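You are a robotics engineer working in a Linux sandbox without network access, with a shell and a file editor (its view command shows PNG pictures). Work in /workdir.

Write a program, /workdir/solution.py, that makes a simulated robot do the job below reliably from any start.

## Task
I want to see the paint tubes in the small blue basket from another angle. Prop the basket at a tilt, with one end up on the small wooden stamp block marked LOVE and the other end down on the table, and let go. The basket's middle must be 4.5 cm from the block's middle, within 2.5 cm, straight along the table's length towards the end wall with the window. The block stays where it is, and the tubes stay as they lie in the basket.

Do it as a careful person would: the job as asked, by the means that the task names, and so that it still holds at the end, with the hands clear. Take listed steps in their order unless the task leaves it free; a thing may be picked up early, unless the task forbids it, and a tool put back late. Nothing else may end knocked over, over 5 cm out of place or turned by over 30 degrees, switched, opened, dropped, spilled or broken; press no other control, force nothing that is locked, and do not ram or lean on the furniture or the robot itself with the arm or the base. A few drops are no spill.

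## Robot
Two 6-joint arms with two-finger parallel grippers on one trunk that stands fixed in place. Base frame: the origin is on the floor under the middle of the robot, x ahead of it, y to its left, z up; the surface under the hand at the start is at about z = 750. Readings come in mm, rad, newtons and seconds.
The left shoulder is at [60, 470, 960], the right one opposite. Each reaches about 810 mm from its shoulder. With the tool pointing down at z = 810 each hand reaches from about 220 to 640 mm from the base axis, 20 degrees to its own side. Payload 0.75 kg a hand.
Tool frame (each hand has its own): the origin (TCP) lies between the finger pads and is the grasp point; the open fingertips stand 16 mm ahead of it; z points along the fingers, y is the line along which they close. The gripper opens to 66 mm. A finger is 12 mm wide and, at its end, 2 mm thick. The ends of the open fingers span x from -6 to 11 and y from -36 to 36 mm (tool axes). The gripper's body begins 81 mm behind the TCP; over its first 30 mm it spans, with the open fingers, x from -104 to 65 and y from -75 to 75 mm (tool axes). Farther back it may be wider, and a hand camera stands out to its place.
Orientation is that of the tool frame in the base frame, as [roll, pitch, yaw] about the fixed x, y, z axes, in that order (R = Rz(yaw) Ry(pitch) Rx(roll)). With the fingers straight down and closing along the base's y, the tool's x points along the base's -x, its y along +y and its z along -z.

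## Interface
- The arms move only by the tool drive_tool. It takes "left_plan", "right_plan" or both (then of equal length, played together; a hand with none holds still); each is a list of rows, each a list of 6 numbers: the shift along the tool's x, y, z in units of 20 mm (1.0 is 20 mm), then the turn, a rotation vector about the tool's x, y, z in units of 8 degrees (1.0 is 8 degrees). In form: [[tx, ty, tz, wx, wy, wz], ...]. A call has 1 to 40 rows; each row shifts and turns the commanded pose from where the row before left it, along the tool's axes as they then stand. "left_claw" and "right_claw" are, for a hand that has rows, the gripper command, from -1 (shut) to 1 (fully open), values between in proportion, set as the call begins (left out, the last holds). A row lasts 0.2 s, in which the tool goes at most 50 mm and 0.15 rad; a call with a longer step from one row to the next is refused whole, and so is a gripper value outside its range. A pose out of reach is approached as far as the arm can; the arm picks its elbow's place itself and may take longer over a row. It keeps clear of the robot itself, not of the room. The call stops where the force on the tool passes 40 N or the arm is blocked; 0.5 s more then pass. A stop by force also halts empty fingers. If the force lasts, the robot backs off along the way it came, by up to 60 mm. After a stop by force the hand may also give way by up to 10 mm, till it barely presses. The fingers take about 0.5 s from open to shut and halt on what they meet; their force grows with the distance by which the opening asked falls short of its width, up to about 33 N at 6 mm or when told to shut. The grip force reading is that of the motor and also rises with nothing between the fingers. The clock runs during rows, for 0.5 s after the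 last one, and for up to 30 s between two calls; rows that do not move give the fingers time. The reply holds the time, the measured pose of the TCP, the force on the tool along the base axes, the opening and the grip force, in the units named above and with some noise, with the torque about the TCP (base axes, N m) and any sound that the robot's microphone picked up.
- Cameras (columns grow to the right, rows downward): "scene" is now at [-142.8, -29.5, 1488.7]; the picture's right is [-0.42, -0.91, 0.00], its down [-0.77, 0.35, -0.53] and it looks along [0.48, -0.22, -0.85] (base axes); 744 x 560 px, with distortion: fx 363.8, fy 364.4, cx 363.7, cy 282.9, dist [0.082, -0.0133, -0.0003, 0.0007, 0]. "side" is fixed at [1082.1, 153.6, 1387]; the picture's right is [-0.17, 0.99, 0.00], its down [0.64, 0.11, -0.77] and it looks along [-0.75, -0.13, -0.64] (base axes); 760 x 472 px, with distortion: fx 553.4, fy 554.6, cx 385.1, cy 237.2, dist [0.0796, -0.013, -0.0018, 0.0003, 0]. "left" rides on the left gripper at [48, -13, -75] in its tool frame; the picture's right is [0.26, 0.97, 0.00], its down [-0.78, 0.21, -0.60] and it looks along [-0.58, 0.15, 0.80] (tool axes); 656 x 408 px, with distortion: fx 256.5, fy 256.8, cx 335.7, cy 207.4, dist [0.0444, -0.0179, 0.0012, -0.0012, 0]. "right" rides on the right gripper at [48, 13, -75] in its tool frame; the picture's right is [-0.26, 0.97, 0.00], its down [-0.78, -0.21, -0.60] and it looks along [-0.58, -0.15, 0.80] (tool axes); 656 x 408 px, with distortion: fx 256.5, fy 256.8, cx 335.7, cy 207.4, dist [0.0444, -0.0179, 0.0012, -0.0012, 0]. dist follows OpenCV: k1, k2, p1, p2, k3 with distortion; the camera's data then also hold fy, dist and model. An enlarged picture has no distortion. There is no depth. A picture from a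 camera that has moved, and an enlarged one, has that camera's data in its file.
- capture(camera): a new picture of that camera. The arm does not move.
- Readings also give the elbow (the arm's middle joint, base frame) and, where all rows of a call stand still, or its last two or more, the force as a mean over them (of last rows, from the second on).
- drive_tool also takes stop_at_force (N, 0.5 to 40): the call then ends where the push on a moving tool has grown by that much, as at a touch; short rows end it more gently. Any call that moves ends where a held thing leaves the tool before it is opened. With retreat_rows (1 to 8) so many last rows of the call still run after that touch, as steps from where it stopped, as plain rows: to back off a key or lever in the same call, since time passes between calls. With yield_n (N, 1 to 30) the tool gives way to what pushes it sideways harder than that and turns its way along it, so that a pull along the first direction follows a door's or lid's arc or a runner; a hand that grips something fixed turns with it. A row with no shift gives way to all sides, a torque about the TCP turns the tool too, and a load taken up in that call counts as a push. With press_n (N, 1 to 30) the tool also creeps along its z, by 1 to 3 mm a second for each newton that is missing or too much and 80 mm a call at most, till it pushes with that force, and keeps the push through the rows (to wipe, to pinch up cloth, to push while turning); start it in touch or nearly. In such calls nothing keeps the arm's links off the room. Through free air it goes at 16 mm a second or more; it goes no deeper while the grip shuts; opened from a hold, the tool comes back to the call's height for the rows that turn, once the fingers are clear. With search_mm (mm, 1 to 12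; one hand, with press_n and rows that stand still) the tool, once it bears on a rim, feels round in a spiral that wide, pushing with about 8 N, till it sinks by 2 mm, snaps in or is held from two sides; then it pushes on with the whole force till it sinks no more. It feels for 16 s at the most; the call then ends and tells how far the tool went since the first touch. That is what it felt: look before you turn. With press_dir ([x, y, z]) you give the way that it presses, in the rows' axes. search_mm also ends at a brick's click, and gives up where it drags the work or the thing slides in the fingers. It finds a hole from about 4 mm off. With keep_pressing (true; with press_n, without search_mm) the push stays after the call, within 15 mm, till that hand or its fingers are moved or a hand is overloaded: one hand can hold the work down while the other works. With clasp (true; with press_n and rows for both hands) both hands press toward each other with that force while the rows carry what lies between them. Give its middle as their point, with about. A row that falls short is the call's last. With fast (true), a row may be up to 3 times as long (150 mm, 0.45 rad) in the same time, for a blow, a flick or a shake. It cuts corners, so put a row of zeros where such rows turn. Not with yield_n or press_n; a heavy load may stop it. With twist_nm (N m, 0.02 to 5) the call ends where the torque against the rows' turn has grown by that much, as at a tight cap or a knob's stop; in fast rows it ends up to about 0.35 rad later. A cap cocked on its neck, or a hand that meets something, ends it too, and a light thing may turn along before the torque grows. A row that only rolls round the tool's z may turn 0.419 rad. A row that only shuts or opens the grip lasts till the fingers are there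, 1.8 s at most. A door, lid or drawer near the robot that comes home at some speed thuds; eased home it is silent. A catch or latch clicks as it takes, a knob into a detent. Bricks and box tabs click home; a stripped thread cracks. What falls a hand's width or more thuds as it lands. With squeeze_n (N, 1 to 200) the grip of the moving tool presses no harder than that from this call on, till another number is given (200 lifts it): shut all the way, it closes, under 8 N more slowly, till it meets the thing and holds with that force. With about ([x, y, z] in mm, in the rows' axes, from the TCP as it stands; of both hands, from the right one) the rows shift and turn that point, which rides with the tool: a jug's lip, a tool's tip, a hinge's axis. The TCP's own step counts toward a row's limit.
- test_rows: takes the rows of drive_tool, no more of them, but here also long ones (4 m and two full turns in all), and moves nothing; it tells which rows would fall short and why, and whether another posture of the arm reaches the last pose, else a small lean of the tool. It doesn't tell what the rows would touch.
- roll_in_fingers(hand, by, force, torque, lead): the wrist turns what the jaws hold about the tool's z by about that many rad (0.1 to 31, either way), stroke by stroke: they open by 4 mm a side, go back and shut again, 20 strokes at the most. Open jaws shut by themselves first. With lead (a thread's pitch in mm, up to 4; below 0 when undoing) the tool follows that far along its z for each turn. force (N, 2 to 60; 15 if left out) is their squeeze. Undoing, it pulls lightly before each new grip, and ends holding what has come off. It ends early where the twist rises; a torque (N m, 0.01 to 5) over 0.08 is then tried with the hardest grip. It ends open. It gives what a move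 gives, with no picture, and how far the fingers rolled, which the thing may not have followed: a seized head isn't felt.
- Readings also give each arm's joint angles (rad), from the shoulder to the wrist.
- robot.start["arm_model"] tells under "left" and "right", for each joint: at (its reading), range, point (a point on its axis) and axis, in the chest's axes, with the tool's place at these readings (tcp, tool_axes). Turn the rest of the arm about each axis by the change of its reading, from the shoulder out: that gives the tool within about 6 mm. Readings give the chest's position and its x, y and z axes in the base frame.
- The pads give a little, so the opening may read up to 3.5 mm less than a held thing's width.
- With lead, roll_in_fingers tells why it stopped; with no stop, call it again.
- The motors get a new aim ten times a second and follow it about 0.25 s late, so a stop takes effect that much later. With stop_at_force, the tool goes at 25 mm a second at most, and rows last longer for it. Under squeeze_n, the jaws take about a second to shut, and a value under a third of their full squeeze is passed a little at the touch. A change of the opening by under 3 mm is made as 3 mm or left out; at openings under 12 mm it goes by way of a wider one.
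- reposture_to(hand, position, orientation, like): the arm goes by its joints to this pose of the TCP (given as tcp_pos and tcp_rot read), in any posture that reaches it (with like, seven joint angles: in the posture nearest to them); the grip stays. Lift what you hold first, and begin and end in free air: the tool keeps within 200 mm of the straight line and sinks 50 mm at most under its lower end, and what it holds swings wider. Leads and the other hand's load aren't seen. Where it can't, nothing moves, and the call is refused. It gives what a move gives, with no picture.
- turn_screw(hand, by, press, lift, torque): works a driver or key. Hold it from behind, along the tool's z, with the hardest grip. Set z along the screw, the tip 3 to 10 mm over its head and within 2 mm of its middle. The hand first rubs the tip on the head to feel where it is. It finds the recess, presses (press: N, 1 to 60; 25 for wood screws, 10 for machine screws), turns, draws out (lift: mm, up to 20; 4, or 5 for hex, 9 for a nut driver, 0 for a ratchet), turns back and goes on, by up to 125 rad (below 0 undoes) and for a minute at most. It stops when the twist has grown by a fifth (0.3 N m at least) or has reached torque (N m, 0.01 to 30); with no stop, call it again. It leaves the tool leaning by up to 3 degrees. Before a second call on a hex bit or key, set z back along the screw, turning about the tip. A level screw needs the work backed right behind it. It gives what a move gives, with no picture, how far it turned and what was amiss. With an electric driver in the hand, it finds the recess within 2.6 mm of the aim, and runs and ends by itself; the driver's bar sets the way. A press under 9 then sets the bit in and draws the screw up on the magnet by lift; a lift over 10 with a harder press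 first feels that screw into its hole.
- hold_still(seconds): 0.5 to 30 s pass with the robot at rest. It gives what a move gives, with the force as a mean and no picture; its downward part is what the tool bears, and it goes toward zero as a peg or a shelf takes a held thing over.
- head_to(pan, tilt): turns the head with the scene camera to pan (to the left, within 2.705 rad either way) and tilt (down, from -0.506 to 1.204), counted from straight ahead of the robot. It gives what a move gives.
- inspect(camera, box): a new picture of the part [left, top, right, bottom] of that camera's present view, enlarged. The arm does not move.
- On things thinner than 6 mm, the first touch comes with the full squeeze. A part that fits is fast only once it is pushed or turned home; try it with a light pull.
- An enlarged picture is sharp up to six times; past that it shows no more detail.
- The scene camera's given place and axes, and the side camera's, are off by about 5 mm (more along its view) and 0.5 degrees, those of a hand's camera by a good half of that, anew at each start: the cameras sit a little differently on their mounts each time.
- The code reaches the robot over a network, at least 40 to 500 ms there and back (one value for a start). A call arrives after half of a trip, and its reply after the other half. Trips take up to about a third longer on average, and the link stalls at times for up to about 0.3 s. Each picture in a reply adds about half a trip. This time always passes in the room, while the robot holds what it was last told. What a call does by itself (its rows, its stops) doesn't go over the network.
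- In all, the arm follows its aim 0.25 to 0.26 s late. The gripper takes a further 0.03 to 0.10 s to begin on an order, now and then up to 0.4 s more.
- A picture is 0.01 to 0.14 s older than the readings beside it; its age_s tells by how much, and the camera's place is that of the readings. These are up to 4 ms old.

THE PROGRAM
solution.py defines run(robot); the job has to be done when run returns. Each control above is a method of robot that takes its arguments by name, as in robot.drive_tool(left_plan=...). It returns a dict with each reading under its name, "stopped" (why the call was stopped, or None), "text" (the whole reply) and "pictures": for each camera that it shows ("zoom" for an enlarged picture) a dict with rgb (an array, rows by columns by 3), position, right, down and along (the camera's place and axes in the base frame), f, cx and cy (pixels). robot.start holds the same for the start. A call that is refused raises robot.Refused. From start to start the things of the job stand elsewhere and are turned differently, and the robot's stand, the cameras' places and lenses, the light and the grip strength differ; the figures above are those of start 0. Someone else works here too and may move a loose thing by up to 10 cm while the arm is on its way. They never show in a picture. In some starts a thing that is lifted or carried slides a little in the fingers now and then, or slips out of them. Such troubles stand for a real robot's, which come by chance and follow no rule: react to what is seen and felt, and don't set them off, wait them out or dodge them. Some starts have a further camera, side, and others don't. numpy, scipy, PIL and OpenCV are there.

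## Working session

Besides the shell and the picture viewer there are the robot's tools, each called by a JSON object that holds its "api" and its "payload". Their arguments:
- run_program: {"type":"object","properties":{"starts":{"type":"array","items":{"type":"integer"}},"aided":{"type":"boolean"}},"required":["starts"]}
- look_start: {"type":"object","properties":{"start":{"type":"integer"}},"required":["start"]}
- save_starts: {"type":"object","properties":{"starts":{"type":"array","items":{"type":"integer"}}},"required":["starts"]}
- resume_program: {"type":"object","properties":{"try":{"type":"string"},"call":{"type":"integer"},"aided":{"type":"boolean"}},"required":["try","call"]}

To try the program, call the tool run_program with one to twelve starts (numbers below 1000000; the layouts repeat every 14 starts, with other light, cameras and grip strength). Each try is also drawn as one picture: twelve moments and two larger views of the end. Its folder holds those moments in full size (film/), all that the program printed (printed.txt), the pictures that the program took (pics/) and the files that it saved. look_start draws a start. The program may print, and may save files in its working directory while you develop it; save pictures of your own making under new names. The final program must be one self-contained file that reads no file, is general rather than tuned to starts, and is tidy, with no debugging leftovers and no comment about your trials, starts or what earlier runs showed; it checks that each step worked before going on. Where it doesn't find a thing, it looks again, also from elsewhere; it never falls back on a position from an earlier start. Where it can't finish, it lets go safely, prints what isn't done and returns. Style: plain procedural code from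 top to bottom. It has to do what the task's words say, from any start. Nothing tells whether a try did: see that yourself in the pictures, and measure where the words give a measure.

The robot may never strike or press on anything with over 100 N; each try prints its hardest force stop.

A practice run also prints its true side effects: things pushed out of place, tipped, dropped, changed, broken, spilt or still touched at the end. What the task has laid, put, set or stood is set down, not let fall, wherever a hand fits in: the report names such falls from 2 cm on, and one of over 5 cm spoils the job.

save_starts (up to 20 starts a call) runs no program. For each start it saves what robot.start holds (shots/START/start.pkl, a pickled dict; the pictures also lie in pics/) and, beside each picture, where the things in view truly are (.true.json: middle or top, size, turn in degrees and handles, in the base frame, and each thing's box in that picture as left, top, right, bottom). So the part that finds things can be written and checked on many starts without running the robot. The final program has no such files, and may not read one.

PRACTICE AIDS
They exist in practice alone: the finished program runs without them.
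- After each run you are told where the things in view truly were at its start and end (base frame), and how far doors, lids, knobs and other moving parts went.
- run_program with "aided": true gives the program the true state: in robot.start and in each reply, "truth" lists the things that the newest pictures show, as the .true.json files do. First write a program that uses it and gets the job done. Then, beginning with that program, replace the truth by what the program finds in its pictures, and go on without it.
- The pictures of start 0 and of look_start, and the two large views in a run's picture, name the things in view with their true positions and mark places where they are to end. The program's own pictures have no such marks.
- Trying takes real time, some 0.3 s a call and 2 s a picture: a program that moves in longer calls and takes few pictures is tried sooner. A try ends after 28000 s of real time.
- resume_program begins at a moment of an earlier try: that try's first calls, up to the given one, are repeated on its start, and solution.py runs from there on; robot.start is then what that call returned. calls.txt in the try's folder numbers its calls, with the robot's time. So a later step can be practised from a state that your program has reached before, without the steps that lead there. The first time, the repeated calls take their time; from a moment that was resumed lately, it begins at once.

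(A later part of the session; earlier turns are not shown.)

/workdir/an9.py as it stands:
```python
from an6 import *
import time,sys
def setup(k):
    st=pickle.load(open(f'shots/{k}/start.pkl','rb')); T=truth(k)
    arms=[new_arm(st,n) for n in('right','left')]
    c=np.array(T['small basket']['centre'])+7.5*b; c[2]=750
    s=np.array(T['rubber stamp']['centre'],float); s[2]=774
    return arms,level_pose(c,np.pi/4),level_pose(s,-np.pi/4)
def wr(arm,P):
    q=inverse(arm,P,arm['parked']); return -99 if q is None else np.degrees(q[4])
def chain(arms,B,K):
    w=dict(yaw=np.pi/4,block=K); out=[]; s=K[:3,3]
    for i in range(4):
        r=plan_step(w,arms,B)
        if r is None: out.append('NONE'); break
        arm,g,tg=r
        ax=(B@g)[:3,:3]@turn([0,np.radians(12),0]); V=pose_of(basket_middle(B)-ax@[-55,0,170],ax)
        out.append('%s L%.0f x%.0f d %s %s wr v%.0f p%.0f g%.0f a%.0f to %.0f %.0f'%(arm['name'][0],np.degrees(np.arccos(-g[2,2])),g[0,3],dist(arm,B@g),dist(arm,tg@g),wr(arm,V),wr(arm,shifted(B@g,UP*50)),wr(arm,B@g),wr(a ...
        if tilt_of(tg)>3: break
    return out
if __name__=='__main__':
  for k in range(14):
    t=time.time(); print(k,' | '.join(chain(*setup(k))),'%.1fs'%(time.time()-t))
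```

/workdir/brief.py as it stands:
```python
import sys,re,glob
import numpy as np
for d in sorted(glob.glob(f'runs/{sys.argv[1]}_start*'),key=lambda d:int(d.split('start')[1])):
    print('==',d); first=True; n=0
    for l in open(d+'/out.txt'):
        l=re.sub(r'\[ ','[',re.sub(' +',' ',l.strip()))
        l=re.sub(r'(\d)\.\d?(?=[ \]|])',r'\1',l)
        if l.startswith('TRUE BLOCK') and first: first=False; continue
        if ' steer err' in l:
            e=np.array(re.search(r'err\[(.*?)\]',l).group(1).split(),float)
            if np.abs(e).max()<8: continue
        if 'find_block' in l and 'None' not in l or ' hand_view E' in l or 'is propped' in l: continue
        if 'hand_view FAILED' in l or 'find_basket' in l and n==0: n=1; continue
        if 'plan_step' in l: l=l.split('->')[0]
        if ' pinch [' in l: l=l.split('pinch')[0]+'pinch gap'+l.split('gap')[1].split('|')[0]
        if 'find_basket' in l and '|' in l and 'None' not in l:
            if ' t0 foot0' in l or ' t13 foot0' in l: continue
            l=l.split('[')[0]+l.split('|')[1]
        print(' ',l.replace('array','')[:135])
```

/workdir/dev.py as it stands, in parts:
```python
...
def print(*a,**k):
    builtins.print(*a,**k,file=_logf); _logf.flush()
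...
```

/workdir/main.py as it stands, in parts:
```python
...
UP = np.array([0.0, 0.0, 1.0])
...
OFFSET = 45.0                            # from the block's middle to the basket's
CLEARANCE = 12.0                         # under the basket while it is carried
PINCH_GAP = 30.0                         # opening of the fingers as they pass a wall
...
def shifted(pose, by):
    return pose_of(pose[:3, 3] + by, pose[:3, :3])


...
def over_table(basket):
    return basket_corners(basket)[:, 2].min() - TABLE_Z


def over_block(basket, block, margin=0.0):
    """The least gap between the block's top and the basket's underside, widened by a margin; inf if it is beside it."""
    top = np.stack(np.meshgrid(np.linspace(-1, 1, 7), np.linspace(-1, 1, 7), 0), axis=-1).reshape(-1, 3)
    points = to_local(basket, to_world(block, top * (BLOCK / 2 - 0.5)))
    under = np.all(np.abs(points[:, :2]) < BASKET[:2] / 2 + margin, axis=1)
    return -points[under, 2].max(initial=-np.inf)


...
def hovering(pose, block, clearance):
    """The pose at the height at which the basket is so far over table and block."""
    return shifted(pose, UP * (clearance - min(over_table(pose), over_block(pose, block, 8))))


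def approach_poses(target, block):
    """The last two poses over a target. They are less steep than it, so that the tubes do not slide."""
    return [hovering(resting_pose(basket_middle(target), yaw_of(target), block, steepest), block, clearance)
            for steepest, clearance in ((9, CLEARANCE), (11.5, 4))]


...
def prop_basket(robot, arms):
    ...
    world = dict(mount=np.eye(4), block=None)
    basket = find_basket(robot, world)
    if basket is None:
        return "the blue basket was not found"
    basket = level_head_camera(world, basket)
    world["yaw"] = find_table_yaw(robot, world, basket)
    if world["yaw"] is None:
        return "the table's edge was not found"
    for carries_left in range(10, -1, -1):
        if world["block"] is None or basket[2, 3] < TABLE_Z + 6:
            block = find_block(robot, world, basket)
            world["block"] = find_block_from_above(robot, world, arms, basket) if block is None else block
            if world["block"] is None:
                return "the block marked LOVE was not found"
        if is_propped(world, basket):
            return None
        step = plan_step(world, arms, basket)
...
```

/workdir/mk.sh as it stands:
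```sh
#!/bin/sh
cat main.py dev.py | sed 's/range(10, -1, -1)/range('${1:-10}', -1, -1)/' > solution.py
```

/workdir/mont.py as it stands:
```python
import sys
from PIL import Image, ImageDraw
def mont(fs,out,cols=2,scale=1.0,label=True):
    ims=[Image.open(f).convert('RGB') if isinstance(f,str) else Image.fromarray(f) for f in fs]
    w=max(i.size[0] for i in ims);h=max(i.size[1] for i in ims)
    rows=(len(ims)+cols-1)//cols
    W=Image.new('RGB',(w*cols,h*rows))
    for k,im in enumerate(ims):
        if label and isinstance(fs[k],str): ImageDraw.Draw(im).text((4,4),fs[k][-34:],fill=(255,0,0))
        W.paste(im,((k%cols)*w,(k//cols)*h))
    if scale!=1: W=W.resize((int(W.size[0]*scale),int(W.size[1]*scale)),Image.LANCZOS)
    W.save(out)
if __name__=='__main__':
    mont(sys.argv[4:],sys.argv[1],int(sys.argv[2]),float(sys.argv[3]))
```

{"api": "run_program", "payload": {"starts": [24,0,2,6,26,27,28,29], "aided": true}}

```text
start 24: the program ran to its end; ended at 117 s after 112 calls; force stops 0; side effects: none; picture: runs/013_start24/film.png
truly, at the start (base frame, mm): small basket middle [575.0, 105.0, 789.0], turned -45.0 degrees; craft table top [467.0, -325.0, 750.0], turned -45.0 degrees; rubber stamp middle [455.0, -145.0, 762.0], turned -45.0 degrees; badge front middle [523.0, -283.0, 754.0], turned -135.0 degrees; badge back middle [467.0, -339.0, 753.0], turned -135.0 degrees; gift box lid middle [619.0, -202.0, 760.0], turned -135.0 degrees; badge front middle [566.0, -325.0, 754.0], turned -135.0 degrees; badge back middle [509.0, -382.0, 753.0], turned -135.0 degrees; paint tube middle [554.0, 127.0, 767.0], turned -45.0 degrees; paint tube middle [587.0, 95.0, 767.0], turned -45.0 degrees; plain card middle [410.0, -438.0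, 750.0], turned -135.0 degrees; wooden plaque middle [693.0, -106.0, 756.0], turned -135.0 degrees; wooden rosette middle [672.0, -262.0, 754.0], turned -135.0 degrees; badge front middle [608.0, -368.0, 754.0], turned -135.0 degrees; badge back middle [552.0, -424.0, 753.0], turned -135.0 degrees
truly, at the end (base frame, mm): small basket middle [491.0, -114.0, 807.0], turned -45.0 degrees; craft table top [467.0, -325.0, 750.0], turned -45.0 degrees; plain card middle [410.0, -438.0, 750.0], turned -135.0 degrees; badge back middle [467.0, -339.0, 753.0], turned -135.0 degrees; gift tag middle [308.0, -513.0, 751.0], turned -135.0 degrees; badge back middle [509.0, -382.0, 753.0], turned -135.0 degrees; rubber stamp middle [455.0, -145.0, 762.0], turned -45.0 degrees; badge front middle [523.0, -283.0, 754.0], turned -135.0 degrees; paint tube middle [500.0, -128.0, 785.0], turned -46.0 degrees; paint tube middle [467.0, -95.0, 785.0], turned -47.0 degrees; badge front middle [566.0, -325.0, 754.0], turned -135.0 degrees; badge back middle [552.0, -424.0, 753.0], turned -135.0 degrees; gift tag middle [385.0, -590.0, 751.0], turned -135.0 degrees

start 0: the program ran to its end; ended at 237 s after 181 calls; force stops 0; side effects: none; picture: runs/013_start0/film.png
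truly, at the start (base frame, mm): small basket middle [627.0, 152.0, 789.0], turned -45.0 degrees; craft table top [467.0, -325.0, 750.0], turned -45.0 degrees; rubber stamp middle [412.0, -82.0, 762.0], turned -45.0 degrees; badge front middle [523.0, -283.0, 754.0], turned -135.0 degrees; badge back middle [467.0, -339.0, 753.0], turned -135.0 degrees; gift box lid middle [619.0, -201.0, 760.0], turned -135.0 degrees; badge front middle [566.0, -325.0, 754.0], turned -135.0 degrees; badge back middle [509.0, -382.0, 753.0], turned -135.0 degrees; plain card middle [410.0, -438.0, 750.0], turned -135.0 degrees; wooden rosette middle [672.0, -261.0, 754.0], turned -135.0 degrees; wooden plaque middle [693.0, -106.0, 756.0], turned -135.0 degrees; badge front middle [608.0, -367.0, 754.0], turned -135.0 degrees; badge back middle [552.0, -424.0, 753.0], turned -135.0 degrees; paint tube middle [607.0, 174.0, 767.0], turned -45.0 degrees; paint tube middle [639.0, 142.0, 767.0], turned -45.0 degrees; separated paint bottle middle [774.0, -138.0, 800.0], turned -135.0 degrees
truly, at the end (base frame, mm): small basket middle [447.0, -52.0, 807.0], turned -45.0 degrees; craft table top [467.0, -325.0, 750.0], turned -45.0 degrees; plain card middle [410.0, -438.0, 750.0], turned -135.0 degrees; badge back middle [467.0, -339.0, 753.0], turned -135.0 degrees; gift tag middle [308.0, -513.0, 751.0], turned -135.0 degrees; badge back middle [509.0, -382.0, 753.0], turned -135.0 degrees; badge front middle [523.0, -283.0, 754.0], turned -135.0 degrees; rubber stamp middle [412.0, -82.0, 762.0], turned -45.0 degrees; badge front middle [566.0, -325.0, 754.0], turned -135.0 degrees; badge back middle [552.0, -424.0, 753.0], turned -135.0 degrees; gift tag middle [386.0,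 -590.0, 751.0], turned -135.0 degrees; paint tube middle [460.0, -69.0, 785.0], turned -49.0 degrees

start 2: the program ran to its end; ended at 160 s after 144 calls; force stops 0; side effects: none; picture: runs/013_start2/film.png
truly, at the start (base frame, mm): small basket middle [597.0, 136.0, 789.0], turned -45.0 degrees; craft table top [467.0, -325.0, 750.0], turned -45.0 degrees; rubber stamp middle [412.0, -107.0, 762.0], turned -45.0 degrees
truly, at the end (base frame, mm): small basket middle [448.0, -74.0, 807.0], turned -45.0 degrees; craft table top [467.0, -325.0, 750.0], turned -45.0 degrees; plain card middle [410.0, -438.0, 750.0], turned -135.0 degrees; badge back middle [467.0, -339.0, 753.0], turned -135.0 degrees; gift tag middle [308.0, -513.0, 751.0], turned -135.0 degrees; badge back middle [509.0, -382.0, 753.0], turned -135.0 degrees; badge front middle [523.0, -283.0, 754.0], turned -135.0 degrees; rubber stamp middle [412.0, -107.0, 762.0], turned -45.0 degrees; paint tube middle [458.0, -91.0, 785.0], turned -46.0 degrees; badge front middle [566.0, -325.0, 754.0], turned -135.0 degrees; badge back middle [552.0, -424.0, 753.0], turned -135.0 degrees; gift tag middle [385.0, -590.0, 751.0], turned -135.0 degrees; paint tube middle [423.0, -56.0, 785.0], turned -44.0 degrees

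start 6: the program ran to its end; ended at 130 s after 124 calls; force stops 0; side effects: none; picture: runs/013_start6/film.png
truly, at the start (base frame, mm): small basket middle [611.0, 175.0, 789.0], turned -45.0 degrees; craft table top [467.0, -325.0, 750.0], turned -45.0 degrees; rubber stamp middle [455.0, -118.0, 762.0], turned -45.0 degrees; paint tube middle [590.0, 197.0, 767.0], turned -45.0 degrees; badge front middle [523.0, -283.0, 754.0], turned -135.0 degrees; paint tube middle [623.0, 165.0, 767.0], turned -45.0 degrees; badge back middle [467.0, -339.0, 753.0], turned -135.0 degrees; gift box lid middle [619.0, -202.0, 760.0], turned -135.0 degrees; badge front middle [566.0, -325.0, 754.0], turned -135.0 degrees; badge back middle [509.0, -382.0, 753.0], turned -135.0 degrees; plain card middle [410.0, -438.0, 750.0], turned -135.0 degrees; wooden plaque middle [693.0, -106.0, 756.0], turned -135.0 degrees
truly, at the end (base frame, mm): small basket middle [494.0, -87.0, 807.0], turned -45.0 degrees; craft table top [467.0, -325.0, 750.0], turned -45.0 degrees; plain card middle [410.0, -438.0, 750.0], turned -135.0 degrees; badge back middle [467.0, -339.0, 753.0], turned -135.0 degrees; gift tag middle [308.0, -513.0, 751.0], turned -135.0 degrees; badge back middle [509.0, -382.0, 753.0], turned -135.0 degrees; badge front middle [523.0, -283.0, 754.0], turned -135.0 degrees; rubber stamp middle [455.0, -118.0, 762.0], turned -45.0 degrees; badge front middle [566.0, -325.0, 754.0], turned -135.0 degrees; badge back middle [552.0, -424.0, 753.0], turned -135.0 degrees; gift tag middle [385.0, -590.0, 751.0], turned -135.0 degrees; paint tube middle [508.0, -105.0, 784.0], turned -49.0 degrees; paint tube middle [464.0, -68.0, 785.0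], turned -44.0 degrees

start 26: the program ran to its end; ended at 102 s after 79 calls; force stops 0; side effects: none; picture: runs/013_start26/film.png
truly, at the start (base frame, mm): small basket middle [607.0, 130.0, 789.0], turned -45.0 degrees; craft table top [467.0, -325.0, 750.0], turned -45.0 degrees; rubber stamp middle [495.0, -92.0, 762.0], turned -45.0 degrees
truly, at the end (base frame, mm): small basket middle [536.0, -57.0, 806.0], turned -44.0 degrees; craft table top [467.0, -325.0, 750.0], turned -45.0 degrees; plain card middle [410.0, -438.0, 750.0], turned -135.0 degrees; badge back middle [467.0, -339.0, 753.0], turned -135.0 degrees; gift tag middle [308.0, -513.0, 751.0], turned -135.0 degrees; badge back middle [509.0, -382.0, 753.0], turned -135.0 degrees; badge front middle [523.0, -283.0, 754.0], turned -135.0 degrees; badge front middle [566.0, -325.0, 754.0], turned -135.0 degrees; badge back middle [552.0, -424.0, 753.0], turned -135.0 degrees; gift tag middle [385.0, -590.0, 751.0], turned -135.0 degrees; rubber stamp middle [495.0, -92.0, 762.0], turned -45.0 degrees

start 27: the program ran to its end; ended at 122 s after 90 calls; force stops 0; side effects: none; picture: runs/013_start27/film.png
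truly, at the start (base frame, mm): small basket middle [592.0, 86.0, 789.0], turned -45.0 degrees; craft table top [431.0, -360.0, 750.0], turned -45.0 degrees; rubber stamp middle [451.0, -86.0, 762.0], turned -45.0 degrees; paint tube middle [571.0, 108.0, 767.0], turned -45.0 degrees; paint tube middle [604.0, 75.0, 767.0], turned -45.0 degrees; badge front middle [488.0, -318.0, 754.0], turned -135.0 degrees; gift box lid middle [583.0, -237.0, 760.0], turned -135.0 degrees; badge back middle [431.0, -375.0, 753.0], turned -135.0 degrees; badge front middle [530.0, -360.0, 754.0], turned -135.0 degrees; wooden plaque middle [658.0, -141.0, 756.0], turned -135.0 degrees; clip box middle [721.0, 269.0, 767.0], turned -45.0 degrees; badge back middle [474.0, -417.0, 753.0], turned -135.0 degrees; wooden rosette middle [637.0, -297.0, 754.0], turned -135.0 degrees
truly, at the end (base frame, mm): small basket middle [492.0, -51.0, 806.0], turned -45.0 degrees; craft table top [431.0, -360.0, 750.0], turned -45.0 degrees; badge back middle [431.0, -375.0, 753.0], turned -135.0 degrees; plain card middle [375.0, -474.0, 750.0], turned -135.0 degrees; badge front middle [488.0, -318.0, 754.0], turned -135.0 degrees; badge back middle [474.0, -417.0, 753.0], turned -135.0 degrees; gift tag middle [272.0, -548.0, 751.0], turned -135.0 degrees; badge front middle [530.0, -360.0, 754.0], turned -135.0 degrees; badge back middle [516.0, -459.0, 753.0], turned -135.0 degrees; rubber stamp middle [451.0, -86.0, 762.0], turned -45.0 degrees; badge front middle [573.0, -403.0, 754.0], turned -135.0 degrees; gift box lid middle [583.0, -237.0, 760.0], turned -135.0 degrees; gift tag middle [350.0, -626.0, 751.0], turned -135.0 degrees

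start 28: the program ran to its end; ended at 174 s after 146 calls; force stops 0; side effects: none; picture: runs/013_start28/film.png
truly, at the start (base frame, mm): small basket middle [627.0, 152.0, 789.0], turned -45.0 degrees; craft table top [467.0, -325.0, 750.0], turned -45.0 degrees; rubber stamp middle [412.0, -82.0, 762.0], turned -45.0 degrees; paint tube middle [607.0, 174.0, 767.0], turned -45.0 degrees; paint tube middle [639.0, 141.0, 767.0], turned -45.0 degrees; badge front middle [523.0, -283.0, 754.0], turned -135.0 degrees; badge back middle [467.0, -339.0, 753.0], turned -135.0 degrees; gift box lid middle [619.0, -202.0, 760.0], turned -135.0 degrees; badge front middle [566.0, -325.0, 754.0], turned -135.0 degrees; badge back middle [509.0, -382.0, 753.0], turned -135.0 degrees; plain card middle [410.0, -438.0, 750.0], turned -135.0 degrees
truly, at the end (base frame, mm): small basket middle [448.0, -47.0, 807.0], turned -44.0 degrees; craft table top [467.0, -325.0, 750.0], turned -45.0 degrees; plain card middle [410.0, -438.0, 750.0], turned -135.0 degrees; badge back middle [467.0, -339.0, 753.0], turned -135.0 degrees; gift tag middle [308.0, -513.0, 751.0], turned -135.0 degrees; badge back middle [509.0, -382.0, 753.0], turned -135.0 degrees; badge front middle [523.0, -283.0, 754.0], turned -135.0 degrees; badge front middle [566.0, -325.0, 754.0], turned -135.0 degrees; rubber stamp middle [412.0, -82.0, 762.0], turned -45.0 degrees; badge back middle [552.0, -424.0, 753.0], turned -135.0 degrees; gift tag middle [385.0, -590.0, 751.0], turned -135.0 degrees; paint tube middle [455.0, -62.0, 785.0], turned -43.0 degrees

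start 29: the program ran to its end; ended at 182 s after 121 calls; force stops 0; side effects: none; picture: runs/013_start29/film.png
truly, at the start (base frame, mm): small basket middle [562.0, 63.0, 789.0], turned -45.0 degrees; craft table top [537.0, -325.0, 750.0], turned -45.0 degrees; rubber stamp middle [442.0, -127.0, 762.0], turned -45.0 degrees; paint tube middle [542.0, 85.0, 767.0], turned -45.0 degrees
truly, at the end (base frame, mm): small basket middle [481.0, -95.0, 807.0], turned -45.0 degrees; craft table top [537.0, -325.0, 750.0], turned -45.0 degrees; gift tag middle [378.0, -513.0, 751.0], turned -135.0 degrees; plain card middle [481.0, -438.0, 750.0], turned -135.0 degrees; rubber stamp middle [442.0, -127.0, 762.0], turned -45.0 degrees; badge back middle [537.0, -339.0, 753.0], turned -135.0 degrees; paint tube middle [488.0, -110.0, 785.0], turned -45.0 degrees; paint tube middle [456.0, -77.0, 785.0], turned -45.0 degrees; badge back middle [580.0, -382.0, 753.0], turned -135.0 degrees; badge front middle [594.0, -283.0, 754.0], turned -135.0 degrees
```

```bash
cd /workdir && python3 brief.py 013 | grep -v come_over_wall
```

```text
== runs/013_start0
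  8 t7 plan_step left lean 30 [-83 0 40] 
  27 t36 pinch gap 2 tcp[-85 -1 40]
  35 t43 track_basket jump 18 [592 122 750] y45 p-0 r-0| true [593 116 789] y-45 t0 foot0
  35 t43 steer err[0 -1 -11] [-0 -0 -0] low 0 tcp[-83 -1 57]| true [593 116 789] y-45 t0 foot0
  42 t54 plan_step left lean 40 [83 0 44] 
  57 t77 pinch gap 2 tcp[82 -1 46 ]
  84 t107 plan_step right lean 35 [-27 48 45] 
  100 t130 pinch gap 2 tcp[-27 43 43]
  104 t134 track_basket jump 19 [501 12 761] y45 p0 r0| true [503 7 800] y-45 t1 foot9
  104 t134 steer err[-3 -4 -20] [-0 1 0 ] low 9 tcp[-25 45 61]| true [503 7 800] y-45 t1 foot9
  113 t148 plan_step right lean 30 [-27 48 45] 
  127 t168 track_basket jump 6 [498 17 749] y44 p-0 r-0| true [499 11 789] y-46 t0 foot0
  127 t168 pinch gap 2 tcp[-28 43 44]
  TUBE MOVED 130 tube0 [1 -16] -> [2 -21] -47.0
  The right arm stopped: stopped in row 9 (right hand): the held thing left the tool; the commanded pose is now the measured one
  130 t172 steer LOST
  137 t182 plan_step right lean 30 [-27 48 45] 
  152 t204 pinch gap 2 tcp[-27 44 44]
  END along 46 side -3 | true [447 -52 807] y-45 t13 foot0 tubes [([2., -21]), ([1., 30])] t 236.4
== runs/013_start2
  13 t12 plan_step left lean 35 [83 0 40] 
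  29 t34 pinch gap 2 tcp[81 0 37]
  33 t37 steer err[-1 4 -9] [1 0 -0] low 0 tcp[80 0 38]| true [598 141 791] y-45 t1 foot0
  37 t40 steer err[0 3 -8] [1 -0 -0] low 1 tcp[80 1 37]| true [599 140 792] y-45 t1 foot1
  72 t76 plan_step right lean 25 [-27 48 45] 
  87 t95 pinch gap 2 tcp[-27 43 45]
  91 t99 track_basket jump 31 [475 3 758] y45 p0 r3| true [480 -2 797] y-44 t4 foot3
  91 t99 steer err[-5 1 -24] [2 3 0] low 4 tcp[-25 45 69]| true [480 -2 797] y-44 t4 foot3
  100 t111 plan_step right lean 30 [-27 48 45] 
  117 t133 track_basket jump 6 [473 8 750] y45 p-0 r-0| true [475 3 789] y-45 t0 foot0
  117 t133 pinch gap 2 tcp[-25 43 48 ]
  125 t139 track_basket jump 7 [456 -39 779] y44 p11 r0| true [463 -39 818] y-45 t11 foot12
  END along 48 side -2 | true [448 -74 807] y-45 t13 foot0 tubes [([1., -16]), ([1., 30])] t 159.1
== runs/013_start6
  8 t7 plan_step left lean 40 [83 0 44] 
  22 t24 pinch gap 2 tcp[83 0 45 ]
  59 t56 plan_step right lean 30 [-27 48 45] 
  74 t74 pinch gap 2 tcp[-26 46 46]
  TUBE MOVED 77 tube1 [1 30] -> [-2 36] -40.0
  TUBE MOVED 77 tube0 [1 -16] -> [2 -21] -46.0
  The right arm stopped: stopped in row 9 (right hand): the held thing left the tool; the commanded pose is now the measured one
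  77 t78 steer LOST
  84 t87 plan_step right lean 35 [-27 48 45] 
  99 t106 track_basket jump 6 [512 7 751] y47 p0 r-0| true [514 13 789] y-42 t0 foot0
  99 t106 pinch gap 2 tcp[-27 44 45]
  TRUE BLOCK 118 ([455.0, -118.0, 762], -45.0, 1)
  TRUE BLOCK 120 ([455.0, -118.0, 762], -45.0, 0)
  END along 49 side -5 | true [494 -87 807] y-45 t13 foot0 tubes [([2., -21]), ([-2., 36])] t 130.2
== runs/013_start24
  8 t7 plan_step left lean 35 [83 0 40] 
  28 t34 pinch gap 2 tcp[85 1 39 ]
  69 t70 plan_step right lean 30 [-27 48 45] 
  83 t88 pinch gap 2 tcp[-26 45 47 ]
  END along 47 side -3 | true [491 -114 807] y-45 t13 foot0 tubes [([1., -16]), ([1., 30])] t 116.3
== runs/013_start26
  8 t7 plan_step left lean 40 [83 0 44] 
  23 t30 pinch gap 2 tcp[82 -1 44]
  27 t33 steer err[-3 3 -9] [1 0 0 ] low 0 tcp[83 -1 44]| true [606 133 791] y-45 t2 foot0
  37 t43 track_basket jump 11 [565 31 750] y43 p0 r-0| true [564 30 789] y-46 t0 foot0
  37 t43 steer err[-0 3 -11] [-0 -0 -1 ] low 0 tcp[85 -1 55]| true [564 30 789] y-46 t0 foot0
  44 t54 plan_step right lean 45 [-27 48 45] 
  60 t78 pinch gap 2 tcp[-26 49 47 ]
  TUBE MOVED 71 tube1 [1 30] -> [7 27] -44.0
  TUBE MOVED 71 tube0 [1 -16] -> [13 -24] -47.0
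  72 t90 track_basket jump 31 [529 -59 769] y46 p10 r0| true [534 -56 807] y-43 t10 foot4
  72 t90 steer err[1 4 -12] [-0 1 1] low 4 tcp[-31 51 71]| true [534 -56 807] y-43 t10 foot4
  79 t101 find_basket  true [536 -57 806] y-44 t12 foot0
  END along 53 side -4 | true [536 -57 806] y-44 t12 foot0 tubes [([13., -24]), ([7., 27])] t 100.9
== runs/013_start27
  13 t14 plan_step left lean 40 [83 0 44] 
  28 t39 pinch gap 2 tcp[85 -0 43]
  53 t68 plan_step right lean 35 [-27 48 45] 
  71 t96 pinch gap 2 tcp[-25 51 46]
  79 t105 track_basket jump 11 [503 -11 783] y46 p13 r0| true [512 -20 822] y-44 t13 foot14
  TUBE MOVED 84 tube1 [1 30] -> [8 33] -45.0
  TUBE MOVED 84 tube0 [1 -16] -> [10 -18] -46.0
  85 t112 track_basket jump 29 [483 -42 768] y45 p12 r-0| true [492 -50 806] y-45 t12 foot0
  85 t112 steer err[2 3 -14] [-2 2 -0] low 0 tcp[-35 51 64]| true [492 -50 806] y-45 t12 foot0
  90 t121 find_basket  true [492 -51 806] y-45 t12 foot0
  END along 53 side -4 | true [492 -51 806] y-45 t12 foot0 tubes [([10., -18]), ([8., 33])] t 120.8
== runs/013_start28
  8 t7 plan_step left lean 45 [83 0 49] 
  23 t28 pinch gap 2 tcp[81 -0 48]
  31 t34 track_basket jump 22 [605 118 750 ] y44 p0 r-0| true [604 117 789] y-45 t0 foot0
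  31 t34 steer err[4 0 -12 ] [-0 -0 -0] low -0 tcp[82 -0 68 ]| true [604 117 789] y-45 t0 foot0
  38 t44 plan_step left lean 40 [83 0 44] 
  52 t64 pinch gap 2 tcp[81 -0 44]
  62 t72 track_basket jump 20 [577 84 750] y45 p0 r0| true [576 83 789] y-45 t0 foot0
  62 t72 steer err[3 0 -11] [0 0 0] low 0 tcp[82 -1 65 ]| true [576 83 789] y-45 t0 foot0
  TUBE MOVED 63 tube1 [1 30] -> [-1 33] -45.0
  69 t82 plan_step left lean 40 [83 0 44] 
  85 t106 pinch gap 2 tcp[81 -0 45]
  93 t112 track_basket jump 19 [544 48 750] y44 p0 r0| true [544 47 789] y-45 t0 foot0
  93 t112 steer err[0 -0 -11] [0 0 -0] low 0 tcp[81 0 63]| true [544 47 789] y-45 t0 foot0
  100 t122 plan_step right lean 45 [-27 48 45] 
  115 t142 pinch gap 2 tcp[-26 46 44]
  125 t150 track_basket jump 14 [510 9 780] y44 p14 r-0| true [517 14 819] y-45 t15 foot9
  END along 50 side -0 | true [448 -47 807] y-44 t13 foot0 tubes [([1., -16]), ([-1., 33])] t 173.6
== runs/013_start29
  8 t8 plan_step left lean 35 [83 0 40] 
  26 t40 pinch gap 2 tcp[84 -0 40]
  34 t49 track_basket jump 8 [536 42 752] y44 p-0 r-0| true [544 27 790] y-46 t1 foot0
  34 t49 steer err[0 4 -9] [0 -0 -1] low 1 tcp[85 -0 46]| true [544 27 790] y-46 t1 foot0
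  42 t59 track_basket jump 7 [517 -2 755] y45 p-0 r-1| true [524 -17 794] y-45 t2 foot2
  51 t74 plan_step right lean 30 [-27 48 45] 
  66 t99 pinch gap 2 tcp[-27 48 45]
  70 t104 track_basket jump 21 [511 1 766] y46 p0 r1| true [521 -14 804] y-44 t2 foot13
  70 t104 steer err[-4 1 -16] [0 1 1] low 14 tcp[-24 48 62]| true [521 -14 804] y-44 t2 foot13
  83 t123 plan_step right lean 30 [-27 48 45] 
  98 t148 pinch gap 2 tcp[-26 47 46]
  END along 50 side -4 | true [481 -95 807] y-45 t13 foot0 tubes [([1., -16]), ([1., 30])] t 180.2
```

```bash
cd /workdir && for k in 012_start20 012_start21 012_start23 012_start25 013_start24 013_start27 013_start28 013_start6; do echo == $k; tac runs/$k/out.txt | sed '/ pinch /q' | tac | grep -E "steer|TRUE|jump" | sed -E 's/ +/ /g; s/tcp\[[^]]*\]//' | cut -c1-130; done
```

```text
== 012_start20
92 t90 steer err[-1.4 1.5 -1.5] [ 0.2 0.8 -0.1] low 29.7 | true [518 11 819] y-45 t1 foot29
96 t93 steer err[0.9 0.6 1. ] [ 0.6 -0. -0.2] low 20.4 | true [508 -37 822] y-45 t8 foot20
100 t97 steer err[1.3 0.5 2.9] [ 0.7 -0.3 0.1] low 23.0 | true [492 -87 823] y-45 t8 foot22
 TRUE BLOCK 103 ([455.0, -118.0, 762.0], -45.0, 1)
104 t99 steer err[-0.7 -2.1 -3. ] [-0.1 0. 0.1] low 3.3 | true [490 -89 808] y-45 t12 foot3
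 TRUE BLOCK 105 ([455.0, -118.0, 762.0], -45.0, 0)
106 t101 steer err[-0.7 1. 1.5] [-0.1 -0.2 0.2] low 0.5 | true [490 -87 808] y-45 t13 foot0
== 012_start21
72 t84 steer err[ 1.4 -0.5 -2.1] [0. 0.3 0.1] low 29.9 | true [558 -35 819] y-45 t0 foot30
76 t87 steer err[ 1.3 -3.5 -0. ] [-0.4 -0.4 -0.7] low 18.7 | true [527 -63 821] y-46 t9 foot19
80 t91 steer err[2.5 1. 3.8] [ 0.4 -0.3 0.1] low 23.6 | true [493 -88 825] y-45 t9 foot23
84 t94 steer err[ 1.2 -1. -2. ] [ 0.1 0.1 -0.3] low 4.4 | true [491 -90 810] y-45 t12 foot5
 TRUE BLOCK 85 ([455.0, -119.0, 762.0], -45.0, 0)
86 t96 steer err[0.5 0.5 0.8] [ 0. -0.2 -0. ] low -0.1 | true [492 -89 807] y-45 t13 foot0
== 012_start23
71 t86 steer err[-0.6 1.6 0.5] [0.9 0.8 0.1] low 31.8 | true [538 -10 822] y-45 t1 foot32
75 t90 steer err[-1.4 -3.9 -4.3] [-0.3 0.5 -0.4] low 13.9 | true [521 -54 817] y-45 t10 foot14
77 t92 steer err[-0.6 -0.4 -0.3] [-0.1 0.2 -0. ] low 18.5 | true [522 -51 821] y-45 t9 foot19
81 t96 steer err[0.7 1.8 4.9] [ 0.5 -0.1 0.4] low 24.5 | true [503 -93 826] y-45 t9 foot24
85 t100 steer err[-1.4 -1.7 -1.5] [-0.2 0.5 -0.1] low 4.2 | true [502 -96 810] y-45 t12 foot4
87 t102 steer err[ 1.3 -0.7 1. ] [ 0.1 -0.3 -0.4] low 0.3 | true [503 -97 808] y-45 t13 foot0
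== 012_start25
67 t74 steer err[-1.3 1. -0.6] [0.2 0.6 0.2] low 30.9 | true [472 3 821] y-45 t1 foot30
71 t78 steer err[-0.4 1.6 3.2] [0.5 0.4 0.1] low 22.0 | true [481 -34 824] y-45 t9 foot22
75 t81 steer err[-0.9 0.5 1.4] [ 0.1 -0.1 -0. ] low 20.7 | true [484 -76 823] y-45 t9 foot21
79 t85 steer err[-1.9 1.2 0.3] [0.4 0.2 0.1] low 19.3 | true [ 488 -117 821] y-45 t9 foot19
83 t87 steer err[-0.6 -2. -3.3] [-0. 0.2 0. ] low 2.9 | true [ 489 -119 809] y-45 t12 foot3
85 t89 steer err[-0.3 -1.1 1.4] [-0.2 0. -0.1] low 0.1 | true [ 489 -120 808] y-45 t13 foot0
== 013_start24
87 t91 steer err[-1. -2.1 -2.4] [0. 0.6 0.5] low 29.1 | true [476 12 818] y-45 t1 foot28
91 t94 steer err[0.2 4.5 2.8] [ 1.1 -0. 0.2] low 22.5 | true [484 -22 823] y-45 t8 foot22
93 t96 steer err[ 1.3 -0.4 -0.7] [-0. 0.1 0.2] low 18.3 | true [485 -26 820] y-45 t9 foot18
97 t100 steer err[1. 1.1 1.9] [ 0.5 -0.3 0.1] low 21.9 | true [488 -69 822] y-45 t8 foot21
101 t103 steer err[0.4 0.8 1.8] [ 0.3 -0.2 -0.1] low 21.5 | true [ 491 -114 822] y-45 t9 foot20
105 t106 steer err[-0.6 -0.1 0.1] [-0.1 0.3 0.2] low 6.1 | true [ 491 -114 811] y-45 t12 foot5
107 t108 steer err[0.4 0.1 1.7] [ 0.2 -0.3 -0.3] low 1.0 | true [ 491 -114 807] y-45 t13 foot0
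== 013_start27
75 t101 steer err[-0.4 -1.1 0.1] [ 0.7 0.9 -0.5] low 31.4 | true [533 5 822] y-45 t1 foot31
79 t105 track_basket jump 11.4 [503.5 -11.9 783.9] y46.3 p13.2 r0.5| true [512 -20 822] y-44 t13 foot14
79 t105 steer err[-1.8 -0. 1.4] [-2.7 3.3 0.7] low 14.0 | true [512 -20 822] y-44 t13 foot14
81 t107 steer err[ 1. 0.8 -0.1] [ 0.4 -0.1 -1.1] low 19.5 | true [513 -21 821] y-46 t8 foot19
85 t112 track_basket jump 29.4 [483.4 -42.3 768.4] y45.5 p12.0 r-0.1| true [492 -50 806] y-45 t12 foot0
85 t112 steer err[ 2.9 3. -14.2] [-2.2 2. -0.1] low 0.7 | true [492 -50 806] y-45 t12 foot0
== 013_start28
119 t146 steer err[-1.7 -3.6 -5.4] [-0.4 0.8 -1.1] low 25.5 | true [541 43 816] y-46 t1 foot25
121 t147 steer err[-0.7 -0. -0.9] [-0.1 0.1 -0.1] low 31.3 | true [542 46 820] y-45 t0 foot31
125 t150 track_basket jump 14.8 [510.9 9.4 780.9] y44.3 p14.8 r-0.1| true [517 14 819] y-45 t15 foot9
125 t150 steer err[ 0.6 -4.7 -1.5] [-4.1 4.1 -0.4] low 9.2 | true [517 14 819] y-45 t15 foot9
127 t152 steer err[-1.6 2.6 -0.1] [0.4 0.3 0.6] low 18.7 | true [512 19 820] y-44 t9 foot18
131 t156 steer err[-0.5 1.7 1. ] [0.5 0.3 0.6] low 19.9 | true [480 -16 822] y-44 t9 foot20
135 t160 steer err[-0.9 1.7 3.4] [0.4 0.1 0.4] low 22.6 | true [447 -50 824] y-45 t9 foot22
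139 t162 steer err[-0.9 2.5 1.6] [ 0.4 -0.1 0.1] low 8.5 | true [447 -49 813] y-45 t11 foot8
141 t164 steer err[1.2 0.5 1. ] [-0.1 -0.6 0. ] low 0.2 | true [448 -48 807] y-45 t13 foot0
== 013_start6
103 t109 steer err[0. 1.6 5.1] [0.5 0.4 0.4] low 36.9 | true [514 13 825] y-45 t1 foot35
107 t112 steer err[0.5 1.1 1.5] [ 0.8 -0. -0.1] low 21.1 | true [505 -35 821] y-45 t8 foot20
111 t115 steer err[0.5 0.8 4.1] [ 0.5 -0.6 -0.1] low 24.3 | true [492 -87 823] y-45 t8 foot22
115 t118 steer err[-0.5 -1. -2.1] [0.1 0.1 0.3] low 4.4 | true [492 -88 808] y-45 t11 foot3
117 t120 steer err[1.7 0.6 2.3] [ 0.1 -0.6 0.1] low 1.6 | true [493 -87 807] y-44 t13 foot0
 TRUE BLOCK 118 ([455.0, -118.0, 762.0], -45.0, 1)
119 t121 steer err[0.8 0.4 2.4] [ 0. -0.3 0.1] low 1.5 | true [494 -87 807] y-44 t13 foot0
 TRUE BLOCK 120 ([455.0, -118.0, 762.0], -45.0, 0)
```

```bash
cd /workdir && python3 - <<'EOF'
s=open('main.py').read()
def rep(a,b,n=1):
    global s
    assert s.count(a)==n,(a,s.count(a))
    s=s.replace(a,b)
rep('''CLEARANCE = 12.0                         # under the basket while it is carried''','''CLEARANCE = 9.0                          # between the carried basket and the block''')
rep('''    """The pose at the height at which the basket is so far over table and block."""
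    return shifted(pose, UP * (clearance - min(over_table(pose), over_block(pose, block, 8))))''',
'''    """The pose at the height at which the basket clears the block by so much, and the table by 3 mm more."""
    return shifted(pose, UP * (clearance - min(over_table(pose) - 3, over_block(pose, block, 8))))''')
rep('((9, CLEARANCE), (11.5, 4))','((9, CLEARANCE), (11.5, 3))')
rep('range(10, -1, -1)','range(20, -1, -1)')
open('main.py','w').write(s)
open('mk.sh','w').write('''#!/bin/sh
cat main.py dev.py $1 > solution.py
''')
open('fake.py','w').write('''
_c=dict(fb=0,ps=0,bk=0)
_fb=find_block
def find_block(robot,world,basket):
    _c['fb']+=1
    if _c['fb']==1: print('FAKE block unseen'); return None
    r=_fb(robot,world,basket)
    if _c['fb']==2: print('FAKE block elsewhere'); return shifted(r,[-50,40,0])
    return r
_ps=plan_step
def plan_step(world,arms,basket):
    _c['ps']+=1
    if _c['ps']==1: print('FAKE basket elsewhere'); basket[:3,3]+=[-60,20,0]
    return _ps(world,arms,basket)
_pk=park
def park(robot,arm):
    _c['bk']+=1
    if _c['bk']==4:
        global move
        m=move; print('FAKE no moves')
        def move(robot,arm,goals,step): return m(robot,arm,goals,step) if step<20 else False
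        r=_pk(robot,arm); move=m; print('park',r,arm['pose'][:3,3],np.degrees(arm['joints']-arm['parked'])); return r
    return _pk(robot,arm)
''')
EOF
./mk.sh fake.py; python3 an9.py | cut -c1-140
```

```text
0 l L40 x84 d 554  506  wr v38 p38 g33 a18 to 133 -10 | r L30 x-27 d 536  497  wr v57 p40 g34 a38 to 39 -4 0.2s
1 l L35 x84 d 542  524  wr v44 p35 g30 a26 to 133 -56 | r L30 x-27 d 525  481  wr v56 p37 g31 a36 to 39 -4 0.2s
2 l L35 x84 d 544  520  wr v45 p38 g33 a25 to 123 -24 | r L25 x-27 d 524  494  wr v64 p43 g37 a43 to 39 -4 0.2s
3 l L45 x84 d 554  553  wr v27 p28 g24 a21 to 123 -19 | r L30 x-27 d 533  504  wr v57 p38 g32 a39 to 39 -4 0.2s
4 l L50 x84 d 564  553  wr v21 p29 g25 a16 to 133 -26 | r L35 x-27 d 537  495  wr v49 p33 g27 a32 to 39 -4 0.2s
5 l L35 x84 d 539  525  wr v45 p39 g33 a26 to 133 -43 | r L30 x-27 d 528  485  wr v56 p38 g32 a36 to 39 -4 0.2s
6 l L35 x84 d 545  533  wr v45 p40 g35 a28 to 123 -52 | r L30 x-27 d 529  496  wr v56 p38 g32 a38 to 39 -4 0.2s
7 r L45 x-27 d 566  445  wr v33 p27 g22 a13 to 39 -4 0.1s
8 l L35 x-84 d 548  530  wr v54 p37 g31 a27 to 133 -58 | r L40 x-27 d 548  500  wr v40 p29 g24 a27 to 39 -4 0.2s
9 l L40 x84 d 555  547  wr v37 p36 g32 a25 to 123 -39 | r L30 x-27 d 529  498  wr v56 p38 g32 a38 to 39 -4 0.2s
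10 l L35 x84 d 535  504  wr v43 p35 g30 a22 to 133 -99 | r L30 x-27 d 524  476  wr v55 p38 g32 a35 to 39 -4 0.2s
11 l L30 x84 d 534  520  wr v52 p39 g33 a31 to 123 -98 | r L25 x-27 d 527  491  wr v65 p44 g38 a43 to 39 -4 0.2s
12 l L40 x84 d 543  549  wr v36 p34 g29 a27 to 133 -43 | r L40 x-27 d 555  509  wr v41 p31 g25 a28 to 39 -4 0.2s
13 l L40 x84 d 546  536  wr v36 p32 g28 a24 to 133 -14 | r L35 x-27 d 542  500  wr v49 p34 g29 a33 to 39 -4 0.2s
```

{"api": "run_program", "payload": {"starts": [30,31,32], "aided": true}}

```text
start 30: the program ran to its end; ended at 21 s after 13 calls; force stops 0; side effects: none; picture: runs/014_start30/film.png
truly, at the start (base frame, mm): small basket middle [597.0, 136.0, 789.0], turned -45.0 degrees; craft table top [467.0, -325.0, 750.0], turned -45.0 degrees; rubber stamp middle [412.0, -107.0, 762.0], turned -45.0 degrees; badge front middle [523.0, -283.0, 754.0], turned -135.0 degrees; badge back middle [467.0, -339.0, 753.0], turned -135.0 degrees; gift box lid middle [619.0, -201.0, 760.0], turned -135.0 degrees; badge front middle [566.0, -325.0, 754.0], turned -135.0 degrees; badge back middle [509.0, -382.0, 753.0], turned -135.0 degrees; plain card middle [410.0, -438.0, 750.0], turned -135.0 degrees
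truly, at the end (base frame, mm): small basket middle [597.0, 136.0, 789.0], turned -45.0 degrees; craft table top [467.0, -325.0, 750.0], turned -45.0 degrees; plain card middle [410.0, -438.0, 750.0], turned -135.0 degrees; badge back middle [467.0, -339.0, 753.0], turned -135.0 degrees; gift tag middle [308.0, -513.0, 751.0], turned -135.0 degrees; badge back middle [509.0, -382.0, 753.0], turned -135.0 degrees; badge front middle [523.0, -283.0, 754.0], turned -135.0 degrees; rubber stamp middle [412.0, -107.0, 762.0], turned -45.0 degrees; badge front middle [566.0, -325.0, 754.0], turned -135.0 degrees; badge back middle [552.0, -424.0, 753.0], turned -135.0 degrees; gift tag middle [386.0, -590.0, 751.0], turned -135.0 degrees

start 31: the program ran to its end; ended at 28 s after 16 calls; force stops 0; side effects: none; picture: runs/014_start31/film.png
truly, at the start (base frame, mm): small basket middle [597.0, 49.0, 789.0], turned -45.0 degrees; craft table top [537.0, -325.0, 750.0], turned -45.0 degrees; rubber stamp middle [470.0, -121.0, 762.0], turned -45.0 degrees; paint tube middle [576.0, 71.0, 767.0], turned -45.0 degrees; paint tube middle [609.0, 39.0, 767.0], turned -45.0 degrees; badge back middle [537.0, -339.0, 753.0], turned -135.0 degrees; badge front middle [594.0, -283.0, 754.0], turned -135.0 degrees
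truly, at the end (base frame, mm): small basket middle [597.0, 49.0, 789.0], turned -45.0 degrees; craft table top [537.0, -325.0, 750.0], turned -45.0 degrees; gift tag middle [378.0, -513.0, 751.0], turned -135.0 degrees; plain card middle [481.0, -438.0, 750.0], turned -135.0 degrees; badge back middle [537.0, -339.0, 753.0], turned -135.0 degrees; rubber stamp middle [470.0, -121.0, 762.0], turned -45.0 degrees; badge back middle [580.0, -382.0, 753.0], turned -135.0 degrees; badge front middle [594.0, -283.0, 754.0], turned -135.0 degrees

start 32: the program ran to its end; ended at 22 s after 13 calls; force stops 0; side effects: none; picture: runs/014_start32/film.png
truly, at the start (base frame, mm): small basket middle [637.0, 87.0, 789.0], turned -45.0 degrees; craft table top [467.0, -396.0, 750.0], turned -45.0 degrees; rubber stamp middle [487.0, -127.0, 762.0], turned -45.0 degrees; badge front middle [523.0, -354.0, 754.0], turned -135.0 degrees; paint tube middle [617.0, 109.0, 767.0], turned -45.0 degrees; gift box lid middle [619.0, -272.0, 760.0], turned -135.0 degrees; badge back middle [467.0, -410.0, 753.0], turned -135.0 degrees; paint tube middle [649.0, 76.0, 767.0], turned -45.0 degrees; wooden plaque middle [693.0, -177.0, 756.0], turned -135.0 degrees; badge front middle [566.0, -396.0, 754.0], turned -135.0 degrees
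truly, at the end (base frame, mm): small basket middle [637.0, 87.0, 789.0], turned -45.0 degrees; craft table top [467.0, -396.0, 750.0], turned -45.0 degrees; badge back middle [467.0, -410.0, 753.0], turned -135.0 degrees; plain card middle [410.0, -509.0, 750.0], turned -135.0 degrees; badge front middle [523.0, -354.0, 754.0], turned -135.0 degrees; badge back middle [509.0, -453.0, 753.0], turned -135.0 degrees; gift tag middle [308.0, -583.0, 751.0], turned -135.0 degrees; rubber stamp middle [487.0, -127.0, 762.0], turned -45.0 degrees; badge front middle [566.0, -396.0, 754.0], turned -135.0 degrees
```

```bash
cd /workdir && for k in 30 31 32; do cut -c1-140 runs/014_start$k/out.txt; ls runs/014_start$k/pics/*.png | tail -4; done; python3 mont.py m.png 3 0.75 $(for k in 30 31 32; do ls runs/014_start$k/pics/*{left,right}.png | grep -v 000_; done)
```

```text
  TRUE BLOCK 0 ([412.0, -107.0, 762.0], -45.0, 0)
4 t7 find_basket [592.3 142.9 747.2] y45.4 p0.1 r-0.3| true [597 136 789] y-45 t0 foot0
FAKE block unseen
11 t16 hand_view E [-6.3  8.9  1.4] [1.  0.2 2.4]
13 t21 find_block_from_above None
Not done: the block marked LOVE was not found.
END along 302.6 side 41.0 | true [597 136 789] y-45 t0 foot0 tubes [array([  1., -16.]), array([ 1., 30.])] t 21.2
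runs/014_start30/pics/005_zoom.png
runs/014_start30/pics/006_scene.png
runs/014_start30/pics/007_zoom.png
runs/014_start30/pics/013_left.png
  TRUE BLOCK 0 ([470.0, -121.0, 762.0], -45.0, 0)
4 t7 find_basket [594.5  39.2 745.2] y44.5 p0.2 r-0.1| true [597  49 789] y-45 t0 foot0
FAKE block unseen
10 t14 hand_view E [  5.2 -12.9  -2.7] [ 0.7  0.5 -0. ]
14 t25 hand_view E [ 3.1 -9.2  5.4] [-1.3  1.2  2.9]
FAKE no moves
park True [ 335.4  448.2 1074.4] [ 0.1  1.6 -0.4  0.3 -0.3 -0.4]
16 t28 find_block_from_above None
Not done: the block marked LOVE was not found.
END along 210.0 side 30.4 | true [597  49 789] y-45 t0 foot0 tubes [array([  1., -16.]), array([ 1., 30.])] t 27.9
runs/014_start31/pics/006_scene.png
runs/014_start31/pics/007_zoom.png
runs/014_start31/pics/012_right.png
runs/014_start31/pics/017_left.png
  TRUE BLOCK 0 ([487.0, -127.0, 762.0], -45.0, 0)
4 t7 find_basket [636.7  79.  736.1] y44.9 p0.3 r-0.3| true [637  87 789] y-45 t0 foot0
FAKE block unseen
11 t16 hand_view E [-0.5 -2.4  3.9] [ 0.6 -2.5 -1.1]
13 t22 find_block_from_above None
Not done: the block marked LOVE was not found.
END along 257.4 side 45.3 | true [637  87 789] y-45 t0 foot0 tubes [array([  1., -16.]), array([ 1., 30.])] t 22.2
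runs/014_start32/pics/005_zoom.png
runs/014_start32/pics/006_scene.png
runs/014_start32/pics/007_zoom.png
runs/014_start32/pics/013_left.png
```

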